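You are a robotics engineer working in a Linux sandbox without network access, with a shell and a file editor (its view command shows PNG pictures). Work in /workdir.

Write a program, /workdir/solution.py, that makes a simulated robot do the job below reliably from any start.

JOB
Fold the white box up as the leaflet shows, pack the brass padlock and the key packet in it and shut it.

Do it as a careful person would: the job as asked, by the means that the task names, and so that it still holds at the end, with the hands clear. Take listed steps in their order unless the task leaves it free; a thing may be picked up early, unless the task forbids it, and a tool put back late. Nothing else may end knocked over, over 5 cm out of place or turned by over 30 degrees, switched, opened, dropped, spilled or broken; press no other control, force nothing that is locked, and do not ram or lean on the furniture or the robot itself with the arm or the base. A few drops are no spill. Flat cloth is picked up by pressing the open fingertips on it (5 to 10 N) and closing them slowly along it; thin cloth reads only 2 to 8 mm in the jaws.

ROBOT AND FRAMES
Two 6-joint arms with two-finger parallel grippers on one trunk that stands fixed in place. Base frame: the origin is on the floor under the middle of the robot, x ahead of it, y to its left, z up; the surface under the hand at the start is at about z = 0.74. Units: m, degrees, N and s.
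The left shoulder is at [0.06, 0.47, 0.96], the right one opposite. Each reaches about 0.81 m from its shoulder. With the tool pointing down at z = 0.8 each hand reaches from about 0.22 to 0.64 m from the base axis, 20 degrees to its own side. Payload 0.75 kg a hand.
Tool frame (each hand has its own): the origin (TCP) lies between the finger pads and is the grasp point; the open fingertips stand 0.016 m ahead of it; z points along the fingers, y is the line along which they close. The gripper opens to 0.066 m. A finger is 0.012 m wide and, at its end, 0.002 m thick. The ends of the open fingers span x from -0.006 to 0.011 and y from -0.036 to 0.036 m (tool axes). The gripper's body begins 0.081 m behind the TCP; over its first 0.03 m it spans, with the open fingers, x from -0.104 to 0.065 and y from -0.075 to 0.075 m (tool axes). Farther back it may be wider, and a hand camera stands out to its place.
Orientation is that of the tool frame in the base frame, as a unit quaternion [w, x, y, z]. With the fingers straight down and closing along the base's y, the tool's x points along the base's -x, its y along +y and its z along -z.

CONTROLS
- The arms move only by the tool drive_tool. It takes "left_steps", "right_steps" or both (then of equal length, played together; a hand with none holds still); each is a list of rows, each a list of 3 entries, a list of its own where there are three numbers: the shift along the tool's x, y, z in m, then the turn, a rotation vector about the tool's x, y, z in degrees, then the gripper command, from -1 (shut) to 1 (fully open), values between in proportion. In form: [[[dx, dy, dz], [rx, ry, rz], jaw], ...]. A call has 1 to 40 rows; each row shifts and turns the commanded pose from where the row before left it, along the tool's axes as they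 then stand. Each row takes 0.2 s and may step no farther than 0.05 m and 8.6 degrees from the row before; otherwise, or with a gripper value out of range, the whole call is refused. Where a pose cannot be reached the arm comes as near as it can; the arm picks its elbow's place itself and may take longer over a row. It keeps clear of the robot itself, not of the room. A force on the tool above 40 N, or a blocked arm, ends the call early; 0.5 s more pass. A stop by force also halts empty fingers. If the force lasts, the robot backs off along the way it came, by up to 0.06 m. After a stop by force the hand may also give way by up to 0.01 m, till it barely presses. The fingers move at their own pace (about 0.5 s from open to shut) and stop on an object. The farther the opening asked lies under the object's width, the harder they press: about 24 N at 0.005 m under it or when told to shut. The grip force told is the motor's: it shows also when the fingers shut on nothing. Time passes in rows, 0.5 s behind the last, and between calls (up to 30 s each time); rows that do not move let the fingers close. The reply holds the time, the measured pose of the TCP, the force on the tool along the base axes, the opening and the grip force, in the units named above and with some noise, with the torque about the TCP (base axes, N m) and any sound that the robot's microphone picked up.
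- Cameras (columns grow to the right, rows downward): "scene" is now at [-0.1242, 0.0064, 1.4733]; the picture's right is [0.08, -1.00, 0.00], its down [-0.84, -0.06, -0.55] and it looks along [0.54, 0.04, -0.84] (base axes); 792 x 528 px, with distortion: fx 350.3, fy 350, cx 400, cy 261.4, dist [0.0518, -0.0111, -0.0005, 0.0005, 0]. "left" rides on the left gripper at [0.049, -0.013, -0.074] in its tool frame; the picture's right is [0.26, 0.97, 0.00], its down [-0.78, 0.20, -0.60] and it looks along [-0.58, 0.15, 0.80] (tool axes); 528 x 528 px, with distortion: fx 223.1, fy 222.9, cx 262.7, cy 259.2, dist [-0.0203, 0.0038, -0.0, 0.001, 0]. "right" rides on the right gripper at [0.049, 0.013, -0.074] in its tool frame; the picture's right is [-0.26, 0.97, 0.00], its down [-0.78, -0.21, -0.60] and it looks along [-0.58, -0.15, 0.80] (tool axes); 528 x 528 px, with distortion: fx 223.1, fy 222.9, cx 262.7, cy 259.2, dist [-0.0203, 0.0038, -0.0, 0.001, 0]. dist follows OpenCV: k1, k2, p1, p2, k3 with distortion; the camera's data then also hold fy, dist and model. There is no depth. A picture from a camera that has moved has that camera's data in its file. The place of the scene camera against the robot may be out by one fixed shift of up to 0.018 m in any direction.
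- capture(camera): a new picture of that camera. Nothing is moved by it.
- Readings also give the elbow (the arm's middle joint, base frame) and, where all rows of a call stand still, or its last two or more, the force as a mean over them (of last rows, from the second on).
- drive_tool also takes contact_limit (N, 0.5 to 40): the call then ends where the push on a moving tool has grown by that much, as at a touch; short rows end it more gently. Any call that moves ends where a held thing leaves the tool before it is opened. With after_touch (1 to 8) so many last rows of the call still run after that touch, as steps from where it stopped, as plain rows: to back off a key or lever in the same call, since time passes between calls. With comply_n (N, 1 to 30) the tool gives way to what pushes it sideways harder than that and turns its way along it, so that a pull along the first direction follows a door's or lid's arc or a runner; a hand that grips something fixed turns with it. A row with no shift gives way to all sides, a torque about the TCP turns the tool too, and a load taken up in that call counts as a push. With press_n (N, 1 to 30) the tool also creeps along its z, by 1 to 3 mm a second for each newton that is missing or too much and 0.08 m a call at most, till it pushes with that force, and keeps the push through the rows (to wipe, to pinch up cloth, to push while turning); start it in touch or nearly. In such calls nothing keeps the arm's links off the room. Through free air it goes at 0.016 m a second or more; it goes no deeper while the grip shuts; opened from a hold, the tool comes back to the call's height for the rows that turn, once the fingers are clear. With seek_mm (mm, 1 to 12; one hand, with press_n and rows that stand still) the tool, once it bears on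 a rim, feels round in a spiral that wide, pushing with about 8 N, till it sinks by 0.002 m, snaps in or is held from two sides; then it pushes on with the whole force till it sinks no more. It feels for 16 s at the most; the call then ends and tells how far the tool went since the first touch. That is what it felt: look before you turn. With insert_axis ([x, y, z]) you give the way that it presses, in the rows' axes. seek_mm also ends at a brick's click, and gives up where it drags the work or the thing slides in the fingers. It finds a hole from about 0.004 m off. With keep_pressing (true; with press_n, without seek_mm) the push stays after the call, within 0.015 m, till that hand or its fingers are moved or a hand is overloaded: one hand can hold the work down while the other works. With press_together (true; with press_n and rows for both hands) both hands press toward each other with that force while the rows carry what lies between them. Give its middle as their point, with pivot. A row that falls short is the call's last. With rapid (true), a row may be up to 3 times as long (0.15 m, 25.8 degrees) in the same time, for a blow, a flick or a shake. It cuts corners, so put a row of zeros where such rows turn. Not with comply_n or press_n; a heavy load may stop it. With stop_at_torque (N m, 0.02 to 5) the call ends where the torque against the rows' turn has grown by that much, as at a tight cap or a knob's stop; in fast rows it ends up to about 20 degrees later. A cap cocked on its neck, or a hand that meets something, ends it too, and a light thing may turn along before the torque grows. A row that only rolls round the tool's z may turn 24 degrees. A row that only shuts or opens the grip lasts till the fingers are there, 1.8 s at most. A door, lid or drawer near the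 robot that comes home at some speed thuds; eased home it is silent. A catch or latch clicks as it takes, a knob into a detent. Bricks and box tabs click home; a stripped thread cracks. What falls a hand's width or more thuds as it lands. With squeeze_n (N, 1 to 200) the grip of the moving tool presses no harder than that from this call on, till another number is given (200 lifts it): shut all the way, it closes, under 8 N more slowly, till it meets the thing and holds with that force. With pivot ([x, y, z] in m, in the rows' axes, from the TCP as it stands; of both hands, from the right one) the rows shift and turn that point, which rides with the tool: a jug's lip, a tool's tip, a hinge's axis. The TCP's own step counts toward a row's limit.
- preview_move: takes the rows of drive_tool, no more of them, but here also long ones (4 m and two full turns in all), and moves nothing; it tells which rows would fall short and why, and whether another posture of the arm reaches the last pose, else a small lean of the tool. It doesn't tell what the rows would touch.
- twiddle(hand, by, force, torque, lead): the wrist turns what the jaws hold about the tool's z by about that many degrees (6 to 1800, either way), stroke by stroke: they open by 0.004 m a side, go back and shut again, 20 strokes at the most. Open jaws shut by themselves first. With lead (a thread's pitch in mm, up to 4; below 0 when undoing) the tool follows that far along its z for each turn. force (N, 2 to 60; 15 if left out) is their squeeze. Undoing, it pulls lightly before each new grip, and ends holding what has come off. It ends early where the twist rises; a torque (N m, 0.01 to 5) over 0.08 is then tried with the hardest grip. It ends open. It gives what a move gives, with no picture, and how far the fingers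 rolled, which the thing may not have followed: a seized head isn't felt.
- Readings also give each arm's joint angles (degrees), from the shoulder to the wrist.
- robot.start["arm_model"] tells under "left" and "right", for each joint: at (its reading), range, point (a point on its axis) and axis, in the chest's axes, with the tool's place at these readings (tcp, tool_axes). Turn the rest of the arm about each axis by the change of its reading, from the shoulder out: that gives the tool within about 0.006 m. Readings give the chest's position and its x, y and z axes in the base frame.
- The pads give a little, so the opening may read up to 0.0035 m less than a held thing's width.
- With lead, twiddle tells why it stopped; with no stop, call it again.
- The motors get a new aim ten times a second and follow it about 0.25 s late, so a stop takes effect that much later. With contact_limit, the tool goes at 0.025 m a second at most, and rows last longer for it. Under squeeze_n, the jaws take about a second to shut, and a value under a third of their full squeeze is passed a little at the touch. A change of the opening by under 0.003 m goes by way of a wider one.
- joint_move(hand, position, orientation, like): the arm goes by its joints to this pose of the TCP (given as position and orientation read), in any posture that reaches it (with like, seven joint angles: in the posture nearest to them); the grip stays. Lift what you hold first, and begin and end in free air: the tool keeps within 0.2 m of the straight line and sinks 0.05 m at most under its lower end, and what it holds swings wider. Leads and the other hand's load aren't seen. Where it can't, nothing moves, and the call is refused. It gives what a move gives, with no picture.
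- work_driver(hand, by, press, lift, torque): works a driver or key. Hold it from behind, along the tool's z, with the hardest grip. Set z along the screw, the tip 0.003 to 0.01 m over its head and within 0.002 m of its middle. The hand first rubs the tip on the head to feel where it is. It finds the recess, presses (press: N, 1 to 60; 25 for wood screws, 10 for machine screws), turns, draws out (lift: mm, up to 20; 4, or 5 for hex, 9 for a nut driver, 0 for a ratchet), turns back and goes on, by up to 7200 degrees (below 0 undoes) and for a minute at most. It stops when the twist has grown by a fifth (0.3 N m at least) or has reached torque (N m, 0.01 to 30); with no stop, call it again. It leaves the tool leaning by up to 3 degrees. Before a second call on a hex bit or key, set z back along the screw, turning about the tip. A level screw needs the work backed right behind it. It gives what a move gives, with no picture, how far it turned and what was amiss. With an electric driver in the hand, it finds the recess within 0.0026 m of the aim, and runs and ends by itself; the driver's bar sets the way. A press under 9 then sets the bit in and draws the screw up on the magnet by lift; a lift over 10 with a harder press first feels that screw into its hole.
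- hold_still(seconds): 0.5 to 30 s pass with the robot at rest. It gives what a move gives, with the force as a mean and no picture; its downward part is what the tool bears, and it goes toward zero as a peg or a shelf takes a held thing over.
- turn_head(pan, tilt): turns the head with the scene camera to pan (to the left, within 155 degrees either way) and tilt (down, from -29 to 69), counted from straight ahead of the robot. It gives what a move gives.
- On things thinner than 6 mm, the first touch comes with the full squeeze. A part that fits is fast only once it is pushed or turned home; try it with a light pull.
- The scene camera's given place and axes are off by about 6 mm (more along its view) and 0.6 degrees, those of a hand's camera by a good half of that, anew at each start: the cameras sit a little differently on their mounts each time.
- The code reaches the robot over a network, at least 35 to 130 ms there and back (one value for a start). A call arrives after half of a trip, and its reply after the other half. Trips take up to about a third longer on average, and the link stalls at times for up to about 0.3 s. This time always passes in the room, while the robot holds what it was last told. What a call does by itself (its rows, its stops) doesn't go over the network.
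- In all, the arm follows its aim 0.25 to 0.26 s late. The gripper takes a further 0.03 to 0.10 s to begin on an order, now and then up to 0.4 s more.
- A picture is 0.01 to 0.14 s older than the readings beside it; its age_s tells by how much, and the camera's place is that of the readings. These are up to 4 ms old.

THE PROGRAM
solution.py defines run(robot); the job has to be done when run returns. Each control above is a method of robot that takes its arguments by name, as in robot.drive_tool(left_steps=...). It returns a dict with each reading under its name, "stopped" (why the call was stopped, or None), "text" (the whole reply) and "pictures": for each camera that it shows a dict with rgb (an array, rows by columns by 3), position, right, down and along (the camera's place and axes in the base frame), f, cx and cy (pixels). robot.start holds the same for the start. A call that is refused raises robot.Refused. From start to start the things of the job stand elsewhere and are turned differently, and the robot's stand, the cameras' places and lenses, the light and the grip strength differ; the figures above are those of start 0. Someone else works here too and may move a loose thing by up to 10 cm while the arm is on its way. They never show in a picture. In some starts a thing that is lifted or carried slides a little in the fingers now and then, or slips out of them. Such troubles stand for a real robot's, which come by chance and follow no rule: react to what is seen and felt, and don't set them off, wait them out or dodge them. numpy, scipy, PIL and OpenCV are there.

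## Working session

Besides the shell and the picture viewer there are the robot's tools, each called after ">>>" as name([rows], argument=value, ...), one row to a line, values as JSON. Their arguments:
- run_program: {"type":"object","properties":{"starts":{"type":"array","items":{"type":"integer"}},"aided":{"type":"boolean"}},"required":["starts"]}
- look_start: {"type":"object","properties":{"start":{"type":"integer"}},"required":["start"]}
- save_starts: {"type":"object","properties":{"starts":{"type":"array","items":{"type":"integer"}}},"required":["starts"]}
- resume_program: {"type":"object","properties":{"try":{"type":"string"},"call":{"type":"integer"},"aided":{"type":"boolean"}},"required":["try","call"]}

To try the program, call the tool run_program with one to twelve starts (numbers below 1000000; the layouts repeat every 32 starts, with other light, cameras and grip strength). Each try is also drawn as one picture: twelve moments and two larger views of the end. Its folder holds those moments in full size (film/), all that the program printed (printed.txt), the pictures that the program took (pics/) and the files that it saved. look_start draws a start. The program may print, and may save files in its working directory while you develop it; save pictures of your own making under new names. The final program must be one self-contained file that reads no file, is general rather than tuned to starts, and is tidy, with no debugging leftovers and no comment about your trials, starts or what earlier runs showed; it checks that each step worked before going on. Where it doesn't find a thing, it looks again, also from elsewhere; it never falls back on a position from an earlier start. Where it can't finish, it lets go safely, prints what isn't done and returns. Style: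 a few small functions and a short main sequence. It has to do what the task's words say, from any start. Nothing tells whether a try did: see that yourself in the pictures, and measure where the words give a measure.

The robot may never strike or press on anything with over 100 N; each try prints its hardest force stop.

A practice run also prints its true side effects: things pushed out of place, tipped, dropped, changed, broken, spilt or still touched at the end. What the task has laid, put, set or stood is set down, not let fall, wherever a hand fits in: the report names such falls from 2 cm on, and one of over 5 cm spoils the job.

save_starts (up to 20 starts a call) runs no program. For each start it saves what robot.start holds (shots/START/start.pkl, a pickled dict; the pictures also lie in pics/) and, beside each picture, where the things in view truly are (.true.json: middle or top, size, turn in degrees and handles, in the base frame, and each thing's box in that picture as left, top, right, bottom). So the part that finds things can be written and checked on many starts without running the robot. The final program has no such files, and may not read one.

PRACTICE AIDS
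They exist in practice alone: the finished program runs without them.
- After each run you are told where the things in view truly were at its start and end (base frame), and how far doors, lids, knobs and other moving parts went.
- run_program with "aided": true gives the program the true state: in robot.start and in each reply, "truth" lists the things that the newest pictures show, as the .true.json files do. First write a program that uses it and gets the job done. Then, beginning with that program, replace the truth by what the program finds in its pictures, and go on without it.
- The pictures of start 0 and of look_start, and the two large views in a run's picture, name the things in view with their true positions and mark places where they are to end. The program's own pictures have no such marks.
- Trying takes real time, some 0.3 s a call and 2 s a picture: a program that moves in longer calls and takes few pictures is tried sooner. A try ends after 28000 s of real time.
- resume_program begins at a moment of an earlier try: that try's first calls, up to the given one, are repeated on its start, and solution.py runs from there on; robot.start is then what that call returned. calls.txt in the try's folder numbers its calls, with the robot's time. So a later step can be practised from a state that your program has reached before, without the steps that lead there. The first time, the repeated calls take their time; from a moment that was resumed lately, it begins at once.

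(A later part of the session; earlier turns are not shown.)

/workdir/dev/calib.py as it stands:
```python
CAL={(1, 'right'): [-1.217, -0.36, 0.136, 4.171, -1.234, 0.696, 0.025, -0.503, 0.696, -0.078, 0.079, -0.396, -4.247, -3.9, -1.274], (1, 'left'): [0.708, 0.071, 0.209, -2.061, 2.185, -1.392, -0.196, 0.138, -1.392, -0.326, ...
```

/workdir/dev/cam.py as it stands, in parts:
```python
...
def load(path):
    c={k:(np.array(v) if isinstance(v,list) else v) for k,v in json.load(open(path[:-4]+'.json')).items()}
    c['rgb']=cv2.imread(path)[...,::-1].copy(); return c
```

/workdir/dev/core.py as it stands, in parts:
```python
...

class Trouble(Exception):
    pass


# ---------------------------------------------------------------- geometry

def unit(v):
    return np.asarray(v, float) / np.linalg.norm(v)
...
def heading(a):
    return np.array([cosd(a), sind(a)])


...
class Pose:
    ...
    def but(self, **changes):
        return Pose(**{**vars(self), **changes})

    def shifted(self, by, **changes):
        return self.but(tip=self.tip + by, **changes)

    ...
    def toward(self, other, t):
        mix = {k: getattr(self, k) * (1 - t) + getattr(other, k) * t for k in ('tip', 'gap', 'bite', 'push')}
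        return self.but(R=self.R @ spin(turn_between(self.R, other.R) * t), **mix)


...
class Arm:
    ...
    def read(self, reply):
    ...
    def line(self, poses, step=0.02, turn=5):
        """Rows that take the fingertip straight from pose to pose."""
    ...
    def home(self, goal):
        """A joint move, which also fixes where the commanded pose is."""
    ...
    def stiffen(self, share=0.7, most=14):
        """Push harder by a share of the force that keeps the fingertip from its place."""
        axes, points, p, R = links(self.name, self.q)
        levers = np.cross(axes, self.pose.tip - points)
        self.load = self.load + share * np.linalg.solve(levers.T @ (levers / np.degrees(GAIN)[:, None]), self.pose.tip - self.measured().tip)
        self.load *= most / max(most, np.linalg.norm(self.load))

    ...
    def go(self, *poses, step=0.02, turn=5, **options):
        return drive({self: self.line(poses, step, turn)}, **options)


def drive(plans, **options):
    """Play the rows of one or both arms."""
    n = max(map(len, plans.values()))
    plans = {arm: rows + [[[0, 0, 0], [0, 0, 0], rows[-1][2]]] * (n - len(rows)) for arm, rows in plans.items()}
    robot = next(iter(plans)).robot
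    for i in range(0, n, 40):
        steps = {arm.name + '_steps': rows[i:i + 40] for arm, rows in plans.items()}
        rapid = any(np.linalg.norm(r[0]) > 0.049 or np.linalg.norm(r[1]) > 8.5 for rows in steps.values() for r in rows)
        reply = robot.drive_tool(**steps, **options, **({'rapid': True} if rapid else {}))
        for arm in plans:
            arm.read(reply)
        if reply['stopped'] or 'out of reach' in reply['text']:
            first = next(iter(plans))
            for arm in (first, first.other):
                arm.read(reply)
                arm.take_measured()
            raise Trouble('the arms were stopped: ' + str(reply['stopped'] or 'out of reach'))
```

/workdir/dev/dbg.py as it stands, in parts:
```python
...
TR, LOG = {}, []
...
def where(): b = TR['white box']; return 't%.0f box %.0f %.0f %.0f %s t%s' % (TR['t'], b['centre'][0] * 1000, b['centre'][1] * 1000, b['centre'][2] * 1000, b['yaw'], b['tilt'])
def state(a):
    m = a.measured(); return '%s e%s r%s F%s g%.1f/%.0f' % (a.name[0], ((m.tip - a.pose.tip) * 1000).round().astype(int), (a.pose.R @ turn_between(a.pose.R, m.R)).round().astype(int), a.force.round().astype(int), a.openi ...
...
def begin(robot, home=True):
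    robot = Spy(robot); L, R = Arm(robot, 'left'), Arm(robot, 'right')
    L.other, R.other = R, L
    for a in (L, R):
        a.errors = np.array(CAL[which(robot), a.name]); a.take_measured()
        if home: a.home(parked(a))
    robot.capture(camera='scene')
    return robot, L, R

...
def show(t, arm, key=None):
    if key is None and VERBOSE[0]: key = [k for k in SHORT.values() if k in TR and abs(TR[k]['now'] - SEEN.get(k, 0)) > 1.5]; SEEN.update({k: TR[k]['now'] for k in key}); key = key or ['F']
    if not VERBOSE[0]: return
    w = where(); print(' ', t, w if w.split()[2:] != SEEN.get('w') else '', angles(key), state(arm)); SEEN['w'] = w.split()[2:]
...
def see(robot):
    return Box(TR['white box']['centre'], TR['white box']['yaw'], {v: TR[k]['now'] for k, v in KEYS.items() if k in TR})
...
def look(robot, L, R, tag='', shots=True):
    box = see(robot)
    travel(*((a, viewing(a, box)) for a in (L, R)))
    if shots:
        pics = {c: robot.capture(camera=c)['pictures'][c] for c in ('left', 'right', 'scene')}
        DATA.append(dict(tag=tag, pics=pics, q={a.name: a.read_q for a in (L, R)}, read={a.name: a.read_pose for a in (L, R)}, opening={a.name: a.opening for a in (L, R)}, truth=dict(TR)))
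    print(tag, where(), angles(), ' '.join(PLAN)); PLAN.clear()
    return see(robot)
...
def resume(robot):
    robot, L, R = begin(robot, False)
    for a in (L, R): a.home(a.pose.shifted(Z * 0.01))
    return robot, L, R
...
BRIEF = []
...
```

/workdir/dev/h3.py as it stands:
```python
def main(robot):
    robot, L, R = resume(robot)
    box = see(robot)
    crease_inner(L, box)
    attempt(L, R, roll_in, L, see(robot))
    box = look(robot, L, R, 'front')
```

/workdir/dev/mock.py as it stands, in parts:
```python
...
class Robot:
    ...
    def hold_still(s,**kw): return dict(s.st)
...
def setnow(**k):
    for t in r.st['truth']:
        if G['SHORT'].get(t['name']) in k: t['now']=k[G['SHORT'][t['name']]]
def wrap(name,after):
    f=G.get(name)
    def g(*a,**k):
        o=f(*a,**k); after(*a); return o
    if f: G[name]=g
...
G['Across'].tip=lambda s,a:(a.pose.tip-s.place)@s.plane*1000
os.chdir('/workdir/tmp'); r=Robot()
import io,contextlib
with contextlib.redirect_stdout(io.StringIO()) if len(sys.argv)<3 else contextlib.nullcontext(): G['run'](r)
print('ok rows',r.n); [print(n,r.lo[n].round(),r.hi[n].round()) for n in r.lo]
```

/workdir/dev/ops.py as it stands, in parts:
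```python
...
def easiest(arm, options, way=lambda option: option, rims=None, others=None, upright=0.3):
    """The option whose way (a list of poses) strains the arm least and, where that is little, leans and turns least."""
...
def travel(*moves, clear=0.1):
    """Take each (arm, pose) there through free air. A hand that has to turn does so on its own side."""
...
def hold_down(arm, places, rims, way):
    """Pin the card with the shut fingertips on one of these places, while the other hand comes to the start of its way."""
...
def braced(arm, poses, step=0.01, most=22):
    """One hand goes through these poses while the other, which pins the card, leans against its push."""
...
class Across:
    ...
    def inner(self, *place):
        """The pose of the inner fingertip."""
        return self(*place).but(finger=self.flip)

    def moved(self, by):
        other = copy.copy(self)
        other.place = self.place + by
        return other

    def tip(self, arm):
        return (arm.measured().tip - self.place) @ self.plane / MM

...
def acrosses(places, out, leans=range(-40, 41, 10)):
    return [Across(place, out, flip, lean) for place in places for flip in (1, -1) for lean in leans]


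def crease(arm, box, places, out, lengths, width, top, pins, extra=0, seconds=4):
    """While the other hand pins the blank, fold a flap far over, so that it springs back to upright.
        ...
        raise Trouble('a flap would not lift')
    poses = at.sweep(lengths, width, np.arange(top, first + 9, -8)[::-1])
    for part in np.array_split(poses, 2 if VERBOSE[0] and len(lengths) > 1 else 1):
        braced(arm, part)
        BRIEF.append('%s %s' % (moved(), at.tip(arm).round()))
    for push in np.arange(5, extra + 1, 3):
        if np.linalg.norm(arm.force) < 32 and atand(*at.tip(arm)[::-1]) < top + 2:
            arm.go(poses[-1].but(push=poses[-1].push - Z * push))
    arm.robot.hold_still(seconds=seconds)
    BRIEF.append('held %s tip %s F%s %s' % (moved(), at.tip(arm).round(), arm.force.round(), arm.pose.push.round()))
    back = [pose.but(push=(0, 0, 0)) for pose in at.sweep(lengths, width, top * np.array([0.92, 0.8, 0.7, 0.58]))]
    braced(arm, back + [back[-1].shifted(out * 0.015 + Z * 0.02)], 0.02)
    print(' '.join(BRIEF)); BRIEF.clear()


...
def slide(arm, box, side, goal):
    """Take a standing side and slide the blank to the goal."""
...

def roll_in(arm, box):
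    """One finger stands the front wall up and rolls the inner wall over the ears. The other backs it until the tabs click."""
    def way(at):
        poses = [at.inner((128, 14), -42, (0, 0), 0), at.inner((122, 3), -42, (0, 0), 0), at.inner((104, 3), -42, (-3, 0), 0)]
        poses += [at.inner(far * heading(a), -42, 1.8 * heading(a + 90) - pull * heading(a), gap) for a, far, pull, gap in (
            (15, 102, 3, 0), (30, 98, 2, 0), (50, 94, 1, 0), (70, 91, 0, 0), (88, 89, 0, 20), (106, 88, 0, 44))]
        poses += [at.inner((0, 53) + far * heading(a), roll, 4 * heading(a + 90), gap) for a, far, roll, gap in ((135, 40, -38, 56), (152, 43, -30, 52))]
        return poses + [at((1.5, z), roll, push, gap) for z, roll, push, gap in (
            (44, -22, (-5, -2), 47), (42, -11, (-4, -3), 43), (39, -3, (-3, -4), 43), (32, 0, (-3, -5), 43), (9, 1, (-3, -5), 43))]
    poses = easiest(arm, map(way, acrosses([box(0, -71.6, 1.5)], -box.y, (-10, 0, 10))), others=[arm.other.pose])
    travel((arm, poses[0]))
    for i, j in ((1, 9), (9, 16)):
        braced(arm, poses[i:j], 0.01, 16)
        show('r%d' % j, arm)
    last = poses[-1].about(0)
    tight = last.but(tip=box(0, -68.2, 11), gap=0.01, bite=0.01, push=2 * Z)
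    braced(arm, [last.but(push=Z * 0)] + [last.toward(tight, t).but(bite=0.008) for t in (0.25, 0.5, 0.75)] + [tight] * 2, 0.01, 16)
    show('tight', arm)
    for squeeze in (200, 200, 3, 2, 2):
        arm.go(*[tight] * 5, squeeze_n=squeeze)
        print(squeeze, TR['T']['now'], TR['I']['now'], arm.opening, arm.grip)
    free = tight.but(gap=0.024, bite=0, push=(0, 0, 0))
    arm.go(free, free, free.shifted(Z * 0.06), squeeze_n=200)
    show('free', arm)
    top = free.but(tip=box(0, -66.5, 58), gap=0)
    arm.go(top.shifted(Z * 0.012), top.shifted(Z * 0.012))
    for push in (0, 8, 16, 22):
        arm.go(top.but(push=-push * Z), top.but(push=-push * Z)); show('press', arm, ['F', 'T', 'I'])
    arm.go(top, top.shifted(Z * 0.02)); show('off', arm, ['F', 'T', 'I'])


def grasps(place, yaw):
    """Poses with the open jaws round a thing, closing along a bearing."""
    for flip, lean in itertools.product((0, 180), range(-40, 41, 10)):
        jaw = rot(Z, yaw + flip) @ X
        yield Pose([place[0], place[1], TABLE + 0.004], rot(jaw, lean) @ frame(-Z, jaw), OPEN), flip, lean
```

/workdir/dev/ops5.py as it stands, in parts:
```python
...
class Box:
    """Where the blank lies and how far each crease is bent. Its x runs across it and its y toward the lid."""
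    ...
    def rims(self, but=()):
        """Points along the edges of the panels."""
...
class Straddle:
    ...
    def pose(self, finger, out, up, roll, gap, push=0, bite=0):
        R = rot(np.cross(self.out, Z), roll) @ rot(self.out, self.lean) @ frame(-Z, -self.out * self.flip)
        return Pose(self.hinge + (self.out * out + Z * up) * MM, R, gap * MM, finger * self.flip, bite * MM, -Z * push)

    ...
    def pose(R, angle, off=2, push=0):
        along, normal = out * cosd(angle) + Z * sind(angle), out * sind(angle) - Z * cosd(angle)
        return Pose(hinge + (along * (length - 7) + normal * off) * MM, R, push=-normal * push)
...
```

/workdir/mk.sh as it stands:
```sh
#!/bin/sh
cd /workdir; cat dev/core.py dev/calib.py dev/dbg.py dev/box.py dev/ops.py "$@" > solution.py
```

```bash
cd /workdir; python3 - <<'E'
s=open('dev/core.py').read()
s=s.replace('''class Trouble(Exception):
    pass
''','''class Trouble(Exception):
    pass


class Slipped(Trouble):
    """A move ended because the jaws lost what they had between them."""
''')
s=s.replace('''            raise Trouble('the arms were stopped: ' + str(reply['stopped'] or 'out of reach'))''','''            why = str(reply['stopped'] or 'out of reach')
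            raise (Slipped if 'left the tool' in why else Trouble)('the arms were stopped: ' + why)''')
open('dev/core.py','w').write(s)
s=open('dev/ops.py').read()
s=s.replace('''    for i, j in ((1, 9), (9, 16)):
        braced(arm, poses[i:j], 0.01, 16)
        show('r%d' % j, arm)
''','''    braced(arm, poses[1:13], 0.01, 16)
    sliding(arm, poses[13:])
    show('down', arm)
''')
s=s.replace("braced(arm, [last.but(push=Z * 0)] + [last.toward(tight, t).but(bite=0.008) for t in (0.25, 0.5, 0.75)] + [tight] * 2, 0.01, 16)","sliding(arm, [last.but(push=Z * 0)] + [last.toward(tight, t).but(bite=0.008) for t in (0.25, 0.5, 0.75)] + [tight])")
s=s.replace('''def roll_in(''','''def sliding(arm, poses):
    """A braced move in which card slides between the jaws, so that it goes on where it is taken for a lost hold."""
    for way in (poses, poses[-1:], poses[-1:]):
        try:
            return braced(arm, way, 0.01, 16)
        except Slipped:
            pass


def roll_in(''')
open('dev/ops.py','w').write(s)
s=open('dev/dbg.py').read()
s=s.replace("""    if shots:
""","""    for a in (L, R):
        if a.adrift: a.home(a.pose)
    if shots:
""")
open('dev/dbg.py','w').write(s)
E
./mk.sh dev/h3.py
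```

```text
(no output)
```

>>> resume_program(try="050_start23", call=97, aided=true)

```text
start 23: the program ran to its end; ended at 270 s after 32 calls; force stops 0; side effects: none; picture: runs/063_start23/film.png
truly, at the start (base frame, m): white box middle [0.424, -0.049, 0.741], turned -173.0 degrees; brass padlock middle [0.382, 0.335, 0.748], turned -17.0 degrees; white box inside top [0.424, -0.051, 0.743], turned -173.0 degrees; key packet middle [0.422, 0.204, 0.748], turned -35.0 degrees; white box right side middle [0.312, -0.062, 0.741], turned to -0.0 degrees (shut 90.0, open 0.0); white box right front ear middle [0.3, 0.034, 0.741], turned to -0.0 degrees (shut 90.0, open 0.0); white box right back ear middle [0.323, -0.159, 0.741], turned to 0.0 degrees (shut 90.0, open 0.0); white box front wall middle [0.413, 0.048, 0.741], turned to -0.0 degrees (shut 90.0, open 0.0); white box back wall middle [0.436, -0.147, 0.741], turned to -0.0 degrees (shut 90.0, open 0.0); white box wall top middle [0.409, 0.078, 0.741], turned to -0.0 degrees (shut 90.0, open 0.0); white box inner wall middle [0.406, 0.107, 0.741], turned to -0.0 degrees (shut 90.0, open 0.0); white box left side middle [0.536, -0.036, 0.741], turned to -0.0 degrees (shut 90.0, open 0.0); white box right lid wing middle [0.345, -0.254, 0.741], turned to 0.0 degrees (shut 90.0, open 0.0); white box left front ear middle [0.525, 0.061, 0.741], turned to -0.0 degrees (shut 90.0, open 0.0); white box lid middle [0.446, -0.239, 0.741], turned to -0.0 degrees (shut 90.0, open 0.0); white box left back ear middle [0.548, -0.133, 0.741], turned to 0.0 degrees (shut 90.0, open 0.0)
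truly, at the end (base frame, m): white box middle [0.38, -0.025, 0.741], turned 178.0 degrees; brass padlock middle [0.457, 0.272, 0.748], turned 0.0 degrees; white box inside top [0.38, -0.027, 0.743], turned 178.0 degrees; key packet middle [0.328, 0.27, 0.748], turned -90.0 degrees; white box wall top middle [0.382, 0.043, 0.796], turned to 69.6 degrees (shut 90.0, open 0.0); white box lid middle [0.375, -0.216, 0.742], turned to -0.0 degrees (shut 90.0, open 0.0); white box front wall middle [0.383, 0.047, 0.768], turned to 89.8 degrees (shut 90.0, open 0.0); white box right front ear middle [0.325, 0.045, 0.768], turned to 89.6 degrees (shut 90.0, open 0.0); white box right back ear middle [0.321, -0.091, 0.768], turned to 90.6 degrees (shut 90.0, open 0.0); white box inner wall middle [0.382, 0.039, 0.771], turned to 108.4 degrees (shut 90.0, open 0.0); white box back wall middle [0.378, -0.123, 0.742], turned to 0.0 degrees (shut 90.0, open 0.0); white box left back ear middle [0.435, -0.096, 0.768], turned to 88.5 degrees (shut 90.0, open 0.0); white box right lid wing middle [0.273, -0.216, 0.742], turned to 0.0 degrees (shut 90.0, open 0.0); white box lid flap middle [0.372, -0.304, 0.742], turned to 0.0 degrees (shut 90.0, open 0.0); white box left lid wing middle [0.477, -0.222, 0.742], turned to 0.0 degrees (shut 90.0, open 0.0); white box right side middle [0.294, -0.022, 0.768], turned to 90.1 degrees (shut 90.0, open 0.0)
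truly, parts that move: white box right side turns from 90 (shut) to 0 (open) degrees: -0 at the start, -0 to 90.1 on the way, 90.1 at the end; white box right front ear turns from 90 (shut) to 0 (open) degrees: -0 at the start, -0 to 91.6 on the way, 89.6 at the end; white box right back ear turns from 90 (shut) to 0 (open) degrees: 0 at the start, 0 to 90.7 on the way, 90.6 at the end; white box front wall turns from 90 (shut) to 0 (open) degrees: -0 at the start, -0.1 to 90.5 on the way, 89.8 at the end; white box back wall turns from 90 (shut) to 0 (open) degrees: -0 at the start, -0 to 1.1 on the way, 0 at the end; white box wall top turns from 90 (shut) to 0 (open) degrees: -0 at the start, -0.2 to 97.6 on the way, 69.6 at the end; white box inner wall turns from 90 (shut) to 0 (open) degrees: -0 at the start, -0.2 to 109.7 on the way, 108.4 at the end; white box left side turns from 90 (shut) to 0 (open) degrees: -0 at the start, -0 to 90.2 on the way, 90.1 at the end
(-1 R=90 L=90 rf=90 lf=91 rb=91 lb=89 T=18 I=16) off 1 2nd(-3 T=24) t226 box 382 -23 741 178.0 t0 T=32 [40. 38.] T=38 I=18 [35. 41.] held - tip [35. 41.] F[-12.  20.   7.] [-0. -5. -2.]
  down t246 box 383 -23 741 178.0 t0 F=90 T=98 I=39 l e[1 1 0] r[0 0 0] F[-7 15  8] g43.9/4
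  tight t248 box 383 -22 743 178.0 t1 T=76 I=94 l e[ 1 -3  1] r[0 0 0] F[ 10 -15  -6] g17.1/17
200 70.5 109.6 0.0082 16.6
200 70.4 109.7 0.0082 16.7
3 70.7 109.4 0.0088 3.4
2 70.8 109.3 0.0088 4.1
2 70.8 109.3 0.0088 3.9
  free t258 box 383 -22 741 178.0 t0 T=70 I=109 l e[ 0  2 -1] r[0 0 0] F[ 1 -1 -7] g23.9/0
  press  F=90 T=70 I=109 l e[2 1 0] r[0 0 0] F[ 2 -2  4] g0.0/17
  press  F=90 T=70 I=109 l e[2 1 0] r[0 0 0] F[-2  4 11] g0.0/18
  press  F=90 T=70 I=108 l e[2 1 0] r[0 0 0] F[ 3 -2 18] g0.0/17
  press  F=90 T=70 I=108 l e[2 1 0] r[0 0 1] F[ 0  0 25] g0.0/16
  off  F=90 T=70 I=108 l e[ 0  2 -2] r[0 0 0] F[ 1 -1 -6] g0.0/16
front t270 box 380 -25 741 178.0 t0 R=90 L=90 rf=90 lf=90 rb=91 lb=88 F=90 T=70 I=108 l0.49 r0.35 l0.76
```

```bash
cd /workdir; python3 - <<'E'
s=open('dev/ops.py').read()
a=s.index("    for squeeze in (200, 200, 3, 2, 2):"); b=s.index("    free = tight.but(gap=0.024")
s=s[:a]+'''    for squeeze, way in ((200, [tight] * 6), (5, [tight.but(push=(0, 0, 0))] * 2), (5, [tight.shifted(-Z * 0.003, push=-3 * Z), tight.shifted(-Z * 0.006, push=-4 * Z)]), (3, [tight.shifted(-Z * 0.006, push=-4 * Z)] * 3)):
        arm.go(*way, step=0.001, squeeze_n=squeeze)
        print(squeeze, TR['T']['now'], TR['I']['now'], state(arm), where())
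'''+s[b:]
open('dev/ops.py','w').write(s)
E
./mk.sh dev/h3.py
```

```text
(no output)
```

>>> resume_program(try="050_start23", call=97, aided=true)

```text
start 23: the program ran to its end; ended at 267 s after 31 calls; force stops 0; side effects: none; picture: runs/064_start23/film.png
truly, at the start (base frame, m): white box middle [0.424, -0.049, 0.741], turned -173.0 degrees; brass padlock middle [0.382, 0.335, 0.748], turned -17.0 degrees; white box inside top [0.424, -0.051, 0.743], turned -173.0 degrees; key packet middle [0.422, 0.204, 0.748], turned -35.0 degrees; white box right side middle [0.312, -0.062, 0.741], turned to -0.0 degrees (shut 90.0, open 0.0); white box right front ear middle [0.3, 0.034, 0.741], turned to -0.0 degrees (shut 90.0, open 0.0); white box right back ear middle [0.323, -0.159, 0.741], turned to 0.0 degrees (shut 90.0, open 0.0); white box front wall middle [0.413, 0.048, 0.741], turned to -0.0 degrees (shut 90.0, open 0.0); white box back wall middle [0.436, -0.147, 0.741], turned to -0.0 degrees (shut 90.0, open 0.0); white box wall top middle [0.409, 0.078, 0.741], turned to -0.0 degrees (shut 90.0, open 0.0); white box inner wall middle [0.406, 0.107, 0.741], turned to -0.0 degrees (shut 90.0, open 0.0); white box left side middle [0.536, -0.036, 0.741], turned to -0.0 degrees (shut 90.0, open 0.0); white box right lid wing middle [0.345, -0.254, 0.741], turned to 0.0 degrees (shut 90.0, open 0.0); white box left front ear middle [0.525, 0.061, 0.741], turned to -0.0 degrees (shut 90.0, open 0.0); white box lid middle [0.446, -0.239, 0.741], turned to -0.0 degrees (shut 90.0, open 0.0); white box left back ear middle [0.548, -0.133, 0.741], turned to 0.0 degrees (shut 90.0, open 0.0)
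truly, at the end (base frame, m): white box middle [0.381, -0.024, 0.742], turned 178.0 degrees; brass padlock middle [0.457, 0.272, 0.748], turned 0.0 degrees; white box inside top [0.381, -0.026, 0.743], turned 178.0 degrees; key packet middle [0.328, 0.27, 0.748], turned -90.0 degrees; white box wall top middle [0.383, 0.045, 0.795], turned to 87.7 degrees (shut 90.0, open 0.0); white box right front ear middle [0.326, 0.046, 0.768], turned to 89.6 degrees (shut 90.0, open 0.0); white box front wall middle [0.383, 0.048, 0.768], turned to 89.5 degrees (shut 90.0, open 0.0); white box lid middle [0.375, -0.215, 0.742], turned to -0.0 degrees (shut 90.0, open 0.0); white box right back ear middle [0.322, -0.09, 0.768], turned to 90.6 degrees (shut 90.0, open 0.0); white box inner wall middle [0.383, 0.041, 0.769], turned to 91.5 degrees (shut 90.0, open 0.0); white box back wall middle [0.378, -0.122, 0.742], turned to 0.0 degrees (shut 90.0, open 0.0); white box left back ear middle [0.436, -0.095, 0.768], turned to 88.6 degrees (shut 90.0, open 0.0); white box right lid wing middle [0.273, -0.215, 0.742], turned to 0.0 degrees (shut 90.0, open 0.0); white box lid flap middle [0.372, -0.304, 0.742], turned to 0.0 degrees (shut 90.0, open 0.0); white box left lid wing middle [0.477, -0.221, 0.742], turned to 0.0 degrees (shut 90.0, open 0.0); white box right side middle [0.295, -0.021, 0.768], turned to 90.2 degrees (shut 90.0, open 0.0)
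truly, parts that move: white box right side turns from 90 (shut) to 0 (open) degrees: -0 at the start, -0 to 90.3 on the way, 90.2 at the end; white box right front ear turns from 90 (shut) to 0 (open) degrees: -0 at the start, -0 to 93.3 on the way, 89.6 at the end; white box right back ear turns from 90 (shut) to 0 (open) degrees: 0 at the start, 0 to 90.7 on the way, 90.6 at the end; white box front wall turns from 90 (shut) to 0 (open) degrees: -0 at the start, -0.1 to 90.6 on the way, 89.5 at the end; white box back wall turns from 90 (shut) to 0 (open) degrees: -0 at the start, -0 to 0.9 on the way, 0 at the end; white box wall top turns from 90 (shut) to 0 (open) degrees: -0 at the start, -0.1 to 97.8 on the way, 87.7 at the end; white box inner wall turns from 90 (shut) to 0 (open) degrees: -0 at the start, -0.2 to 109.3 on the way, 91.5 at the end; white box left side turns from 90 (shut) to 0 (open) degrees: -0 at the start, -0 to 90.3 on the way, 90.2 at the end
(-1 R=90 L=90 rf=90 lf=91 rb=91 lb=89 T=18 I=16) off 1 2nd(-2 T=21) t226 box 383 -23 741 178.0 t0 T=31 I=18 [40. 38.] T=37 [35. 42.] held - tip [35. 42.] F[-12.  20.   7.] [-0. -5. -2.]
  down t245 box 383 -23 741 178.0 t0 rf=92 F=90 T=98 I=40 l e[1 1 2] r[0 0 0] F[-5 12 11] g43.6/6
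  tight t247 box 383 -22 742 178.0 t1 rf=90 T=71 I=104 l e[ 1 -1  0] r[0 0 0] F[ 7 -6 -6] g13.1/18
200 70.8 109.3 l e[1 1 0] r[0 0 0] F[ 8 -9 -8] g8.5/20 t249 box 383 -22 742 178.0 t0
5 71.0 109.0 l e[1 1 0] r[0 0 0] F[ 10 -13  -8] g9.1/6 t250 box 383 -22 742 178.0 t0
5 79.7 100.7 l e[2 2 3] r[0 0 0] F[-4  6 12] g9.1/6 t252 box 383 -22 741 178.0 t0
  ! 253.2 heard: click, click
3 80.2 100.2 l e[1 2 0] r[0 0 0] F[ 1 -2  7] g9.1/2 t253 box 383 -22 741 178.0 t0
  free t255 box 383 -22 741 178.0 t0 T=80 I=99 l e[0 4 0] r[1 0 0] F[ 0  1 -6] g24.4/0
  press  F=90 T=80 I=99 l e[0 1 1] r[0 0 0] F[ 2 -3  4] g0.1/16
  press  F=90 T=80 I=99 l e[ 0  1 -1] r[0 0 0] F[ 2 -1 10] g0.1/16
  press  F=90 T=84 I=96 l e[ 0  1 -2] r[0 0 0] F[ 2  0 17] g0.1/16
  press  F=89 T=87 I=92 l e[ 0  1 -2] r[0 0 0] F[ 0  1 22] g0.1/16
  off  F=90 T=88 I=92 l e[ 0  2 -1] r[0 0 0] F[ 0  0 -6] g0.1/16
front t267 box 381 -24 742 178.0 t0 R=90 L=90 rf=90 lf=90 rb=91 lb=89 F=90 T=88 I=92 l0.49 r0.35 l0.76
```

```bash
cd /workdir
ls pics runs/00[1-6]*/pics | head -40; grep -l "leaflet" tmp/*.py | head
```

```text
pics:

runs/003_start3/pics:
000_left.json
000_left.png
000_right.json
000_right.png
000_scene.json
000_scene.png

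runs/004_start0/pics:
000_left.json
000_left.png
000_right.json
000_right.png
000_scene.json
000_scene.png
003_scene.json
003_scene.png
005_right.json
005_right.png
007_right.json
007_right.png
010_right.json
010_right.png
012_right.json
012_right.png
014_right.json
014_right.png
016_right.json
016_right.png
019_right.json
019_right.png
021_right.json
021_right.png
023_right.json
023_right.png
024_scene.json
024_scene.png
```

```bash
cd /workdir; python3 - <<'E'
import glob, cv2, numpy as np
fs=sorted(glob.glob('runs/004_start0/pics/0[0-2]*_right.png'))[1:]
ims=[cv2.resize(np.rot90(cv2.imread(f),2).copy(),(264,264)) for f in fs]
cv2.imwrite('tmp/a.png',np.vstack([np.hstack(ims[:5]),np.hstack((ims[5:]+ims)[:5])])); print(fs)
E
```

```text
['runs/004_start0/pics/005_right.png', 'runs/004_start0/pics/007_right.png', 'runs/004_start0/pics/010_right.png', 'runs/004_start0/pics/012_right.png', 'runs/004_start0/pics/014_right.png', 'runs/004_start0/pics/016_right.png', 'runs/004_start0/pics/019_right.png', 'runs/004_start0/pics/021_right.png', 'runs/004_start0/pics/023_right.png']
```

View /workdir/tmp/a.png

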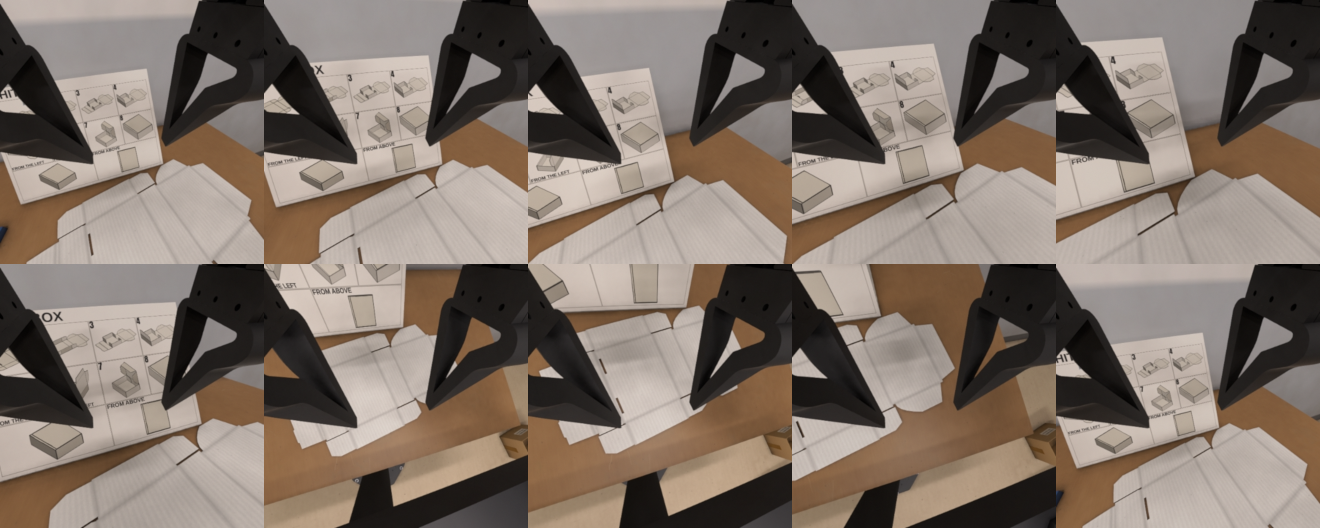

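```bash
cd /workdir
python3 - <<'E'
s=open('dev/ops.py').read()
s=s.replace('''    arm.robot.hold_still(seconds=seconds)
''','''    for _ in range(2 * (top > 150)):
        arm.stiffen()
        arm.go(poses[-1])
        BRIEF.append('%s %s' % (moved(), at.tip(arm).round()))
    arm.robot.hold_still(seconds=seconds)
    arm.load = np.zeros(3)
''')
a=s.index("def grasps")
s=s[:a]+'''def crease_wing(arm, box, side, top=160):
    crease(arm, box, [box(82 * side, 224, 1.5)], box.x * side, [44.6], 119, top, [box(-25 * side, y, 3) for y in (178, 184)])


def crease_flap(arm, box, top=112):
    crease(arm, box, [box(0, 257.5, 1.5)], box.y, [44.1], 155, top, [box(0, y, 3) for y in (150, 160)], 0, 1)


def raise_lid(arm, box):
    """The shut fingers take the lid up by its end until the back wall stands."""
    def way(at):
        return [at.inner((232, 14), -40, (0, 0), 0), at.inner((228, -0.5), -40, (0, 0), 0), at.inner((188, -1.5), -40, (-5, -2), 0)] + [
            at.inner(far * heading(a), -40, 1.2 * heading(a + 90) - pull * heading(a), 0) for a, far, pull in (
                (4, 187, 5), (12, 185, 4), (24, 181, 3), (38, 175, 2), (52, 168, 1), (66, 160, 0), (80, 155, 0), (95, 152, 0))]
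    poses = easiest(arm, map(way, acrosses([box(0, 71.6, 1.5)], box.y, (-20, -10, 0, 10, 20))))
    hold_down(arm.other, [box(0, y, 3) for y in (0, 10)], box.rims(), poses)
    for i, j in ((1, 3), (3, 4), (4, 5), (5, 7), (7, 9), (9, 11)):
        braced(arm, poses[i:j], 0.015, 16)
        show('b%d' % j, arm)
    braced(arm, [pose.but(push=(0, 0, 0)) for pose in poses[-2:-5:-1]] + [poses[-4].shifted(box.y * 0.05, push=(0, 0, 0))], 0.025, 16)


def shut_lid(arm, box):
    """One hand brings the lid over and backs the box, while the other pushes the flap in behind the front wall."""
    def way(at):
        start = box.bends['back'] + box.bends['lid']
        poses = [at.inner(130 * heading(start - 15), -40, (0, 0), 0)]
        poses += [at.inner(120 * heading(a), -40, 1.5 * heading(a + 90), 0) for a in np.linspace(start - 5, 95, 4)]
        poses += [at.inner((0, 53) + far * heading(a), roll, 3 * heading(a + 90), gap) for a, far, roll, gap in (
            (115, 60, -40, 40), (135, 54, -40, 62), (152, 52, -36, 62))]
        return poses + [at.inner((0, 53) + 52 * heading(180 - up) + 1.5 * heading(90 - up), -14 - up * 0.8, push * heading(270 - up), 56) for up, push in (
            (25, 4), (25, 8), (17, 9), (9, 9), (0, 10))]

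    def pusher(at):
        return [at.inner((12, 22), -45, (0, 0), 0), at.inner((1.5, 22), -45, (0, 0), 0)] + [
            at((u, 57.5), 0, (-push, 0), 0).but(finger=0) for u, push in ((45, 0), (10, 2), (-9, 4))]
    poses = easiest(arm, map(way, acrosses([box(0, 71.6, 1.5)], box.y, (-20, -10, 0, 10))))
    at = easiest(arm.other, acrosses([box(0, -71.6, 1.5)], -box.y, (-20, -10, 0, 10, 20)), pusher, others=poses[-6:])
    stop = [at.inner((14, 22), -45, (0, 0), 0), at.inner((1.5, 22), -45, (0, 0), 0)]
    travel((arm, poses[0]), (arm.other, stop[0]))
    arm.other.go(stop[1])
    for i, j in ((1, 5), (5, 6), (6, 7), (7, 8), (8, 9)):
        arm.go(*poses[i:j], step=0.012)
        show('s%d' % j, arm)
    arm.stiffen()
    arm.go(poses[8]); show('s9', arm)
    push = [at.inner((u, 57.5), -22, (-push, 0), 0) for u, push in ((45, 0), (10, 2), (0, 3), (-10, 4))]
    arm.other.go(stop[0].shifted(-box.y * 0.035), push[0], push[1]); show('p1', arm.other)
    drive({arm: arm.line([poses[9]] * 2), arm.other: arm.other.line(push[2:3], 0.006)}); show('p2', arm.other)
    arm.other.go(push[3], step=0.006); show('p3', arm.other)
    arm.go(poses[10], step=0.003); show('d17', arm)
    arm.go(poses[11], step=0.003); show('d9', arm)
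    arm.other.go(push[1].shifted(Z * 0.005), push[0].shifted(Z * 0.02)); show('away', arm.other)
    arm.go(poses[12], step=0.003); show('d0', arm)
    top = at.inner((-22, 54.5), -22, (0, -10), 0)
    arm.other.go(top.shifted(Z * 0.03, push=(0, 0, 0)), top, top); show('press', arm.other)
    arm.robot.hold_still(seconds=5)
    arm.load = np.zeros(3)
    arm.go(arm.pose.shifted(Z * 0.01 + box.y * 0.005, push=(0, 0, 0)), arm.pose.shifted(Z * 0.07, push=(0, 0, 0))); show('off', arm)
    arm.other.go(top.shifted(Z * 0.005, push=(0, 0, 0)), top.shifted(Z * 0.06, push=(0, 0, 0)), step=0.008); show('off', arm.other)


'''+s[a:]
open('dev/ops.py','w').write(s)
E
cat > dev/h5.py <<'E'
def main(robot):
    robot, L, R = resume(robot)
    box = see(robot)
    slide(L, box, 1, Box([0.385, 0.08], 180))
    box = look(robot, L, R, 'slid')
    crease_wing(R, box, 1)
    box = look(robot, L, R, 'rw')
    crease_wing(R, box, -1)
    box = look(robot, L, R, 'lw')
    crease_flap(R, box)
    box = look(robot, L, R, 'flap')
    raise_lid(R, box)
    box = look(robot, L, R, 'lid')
E
./mk.sh dev/h5.py; tail -5 runs/064_start23/calls.txt
python3 - <<'E'
s=open('/workdir/dev/mock.py').read()
if 'STATE' not in s:
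    s=s.replace("os.chdir('/workdir/tmp'); r=Robot()","""os.chdir('/workdir/tmp'); r=Robot()
if os.environ.get('STATE'):
    tr=pickle.load(open('/workdir/runs/'+os.environ['STATE']+'/data.pkl','rb'))[-1]['truth']; r.st['truth'][:]=[v for v in tr.values() if isinstance(v,dict)]
wrap('crease_wing',lambda a,b,s,*k:setnow(**{'rw' if s>0 else 'lw':93})); wrap('crease_flap',lambda *k:setnow(flap=60)); wrap('raise_lid',lambda *k:setnow(B=48,lid=8))""")
    open('/workdir/dev/mock.py','w').write(s)
E
STATE=064_start23 python3 dev/mock.py 23 v | cut -c1-250 | grep -v "^ \|^("
```

```text
124 262.3 s drive_tool
125 266.8 s drive_tool
126 267.0 s capture
127 267.1 s capture
128 267.3 s capture
slid t0 box 385 80 740 180 t0 R=90 L=90 rf=90 lf=90 rb=91 lb=89 F=90 T=88 I=92 l0.41
rw t0 box 385 80 740 180 t0 R=90 L=90 rf=90 lf=90 rb=91 lb=89 F=90 T=88 I=92 rw=93 r0.72 l0.74
lw t0 box 385 80 740 180 t0 R=90 L=90 rf=90 lf=90 rb=91 lb=89 F=90 T=88 I=92 rw=93 lw=93 r0.51 l0.55
flap t0 box 385 80 740 180 t0 R=90 L=90 rf=90 lf=90 rb=91 lb=89 F=90 T=88 I=92 rw=93 lw=93 flap=60 r0.72 l0.69
lid t0 box 385 80 740 180 t0 R=90 L=90 rf=90 lf=90 rb=91 lb=89 F=90 T=88 I=92 B=48 lid=8 rw=93 lw=93 flap=60 r0.47 l0.53
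ok rows 837
left [ -66.    4.   56.  -43.   26. -148.] [-34.  62. 109.  29.  96.  60.]
right [  19.    8.   51. -108.   25.  -69.] [ 61.  53. 134. 117.  98. 104.]
```

```bash
cd /workdir; ls; ls dev; wc -l dev/*.py; cat mk.sh
```

```text
dev
mk.sh
pics
runs
shots
solution.py
start0
tmp
box.py
calib.py
cam.py
core.py
core5.py
dbg.py
dbg5.py
e1.py
e10.py
e11.py
e12.py
e13.py
e2.py
e3.py
e4.py
e5.py
e6.py
e7.py
e8.py
e9.py
f1.py
f2.py
f3.py
f4.py
f5.py
f6.py
f7.py
f8.py
f9.py
g1.py
h1.py
h2.py
h3.py
h4.py
h5.py
kin.py
lib0.py
lib1.py
lib2.py
mock.py
mont.py
ops.py
ops5.py
ops6.py
ops_old.py
tips.py
vis0.py
    66 dev/box.py
     1 dev/calib.py
     8 dev/cam.py
   290 dev/core.py
   270 dev/core5.py
    82 dev/dbg.py
    59 dev/dbg5.py
    24 dev/e1.py
    13 dev/e10.py
    29 dev/e11.py
    25 dev/e12.py
    30 dev/e13.py
    23 dev/e2.py
    25 dev/e3.py
    18 dev/e4.py
    23 dev/e5.py
    25 dev/e6.py
    28 dev/e7.py
    27 dev/e8.py
    33 dev/e9.py
    16 dev/f1.py
    24 dev/f2.py
    27 dev/f3.py
    25 dev/f4.py
    29 dev/f5.py
    27 dev/f6.py
    31 dev/f7.py
    33 dev/f8.py
    54 dev/f9.py
    20 dev/g1.py
    23 dev/h1.py
    36 dev/h2.py
     6 dev/h3.py
    15 dev/h4.py
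    13 dev/h5.py
    27 dev/kin.py
    51 dev/lib0.py
    53 dev/lib1.py
   107 dev/lib2.py
    54 dev/mock.py
    17 dev/mont.py
   314 dev/ops.py
   363 dev/ops5.py
   224 dev/ops6.py
   100 dev/ops_old.py
    12 dev/tips.py
    48 dev/vis0.py
  2848 total
#!/bin/sh
cd /workdir; cat dev/core.py dev/calib.py dev/dbg.py dev/box.py dev/ops.py "$@" > solution.py
```

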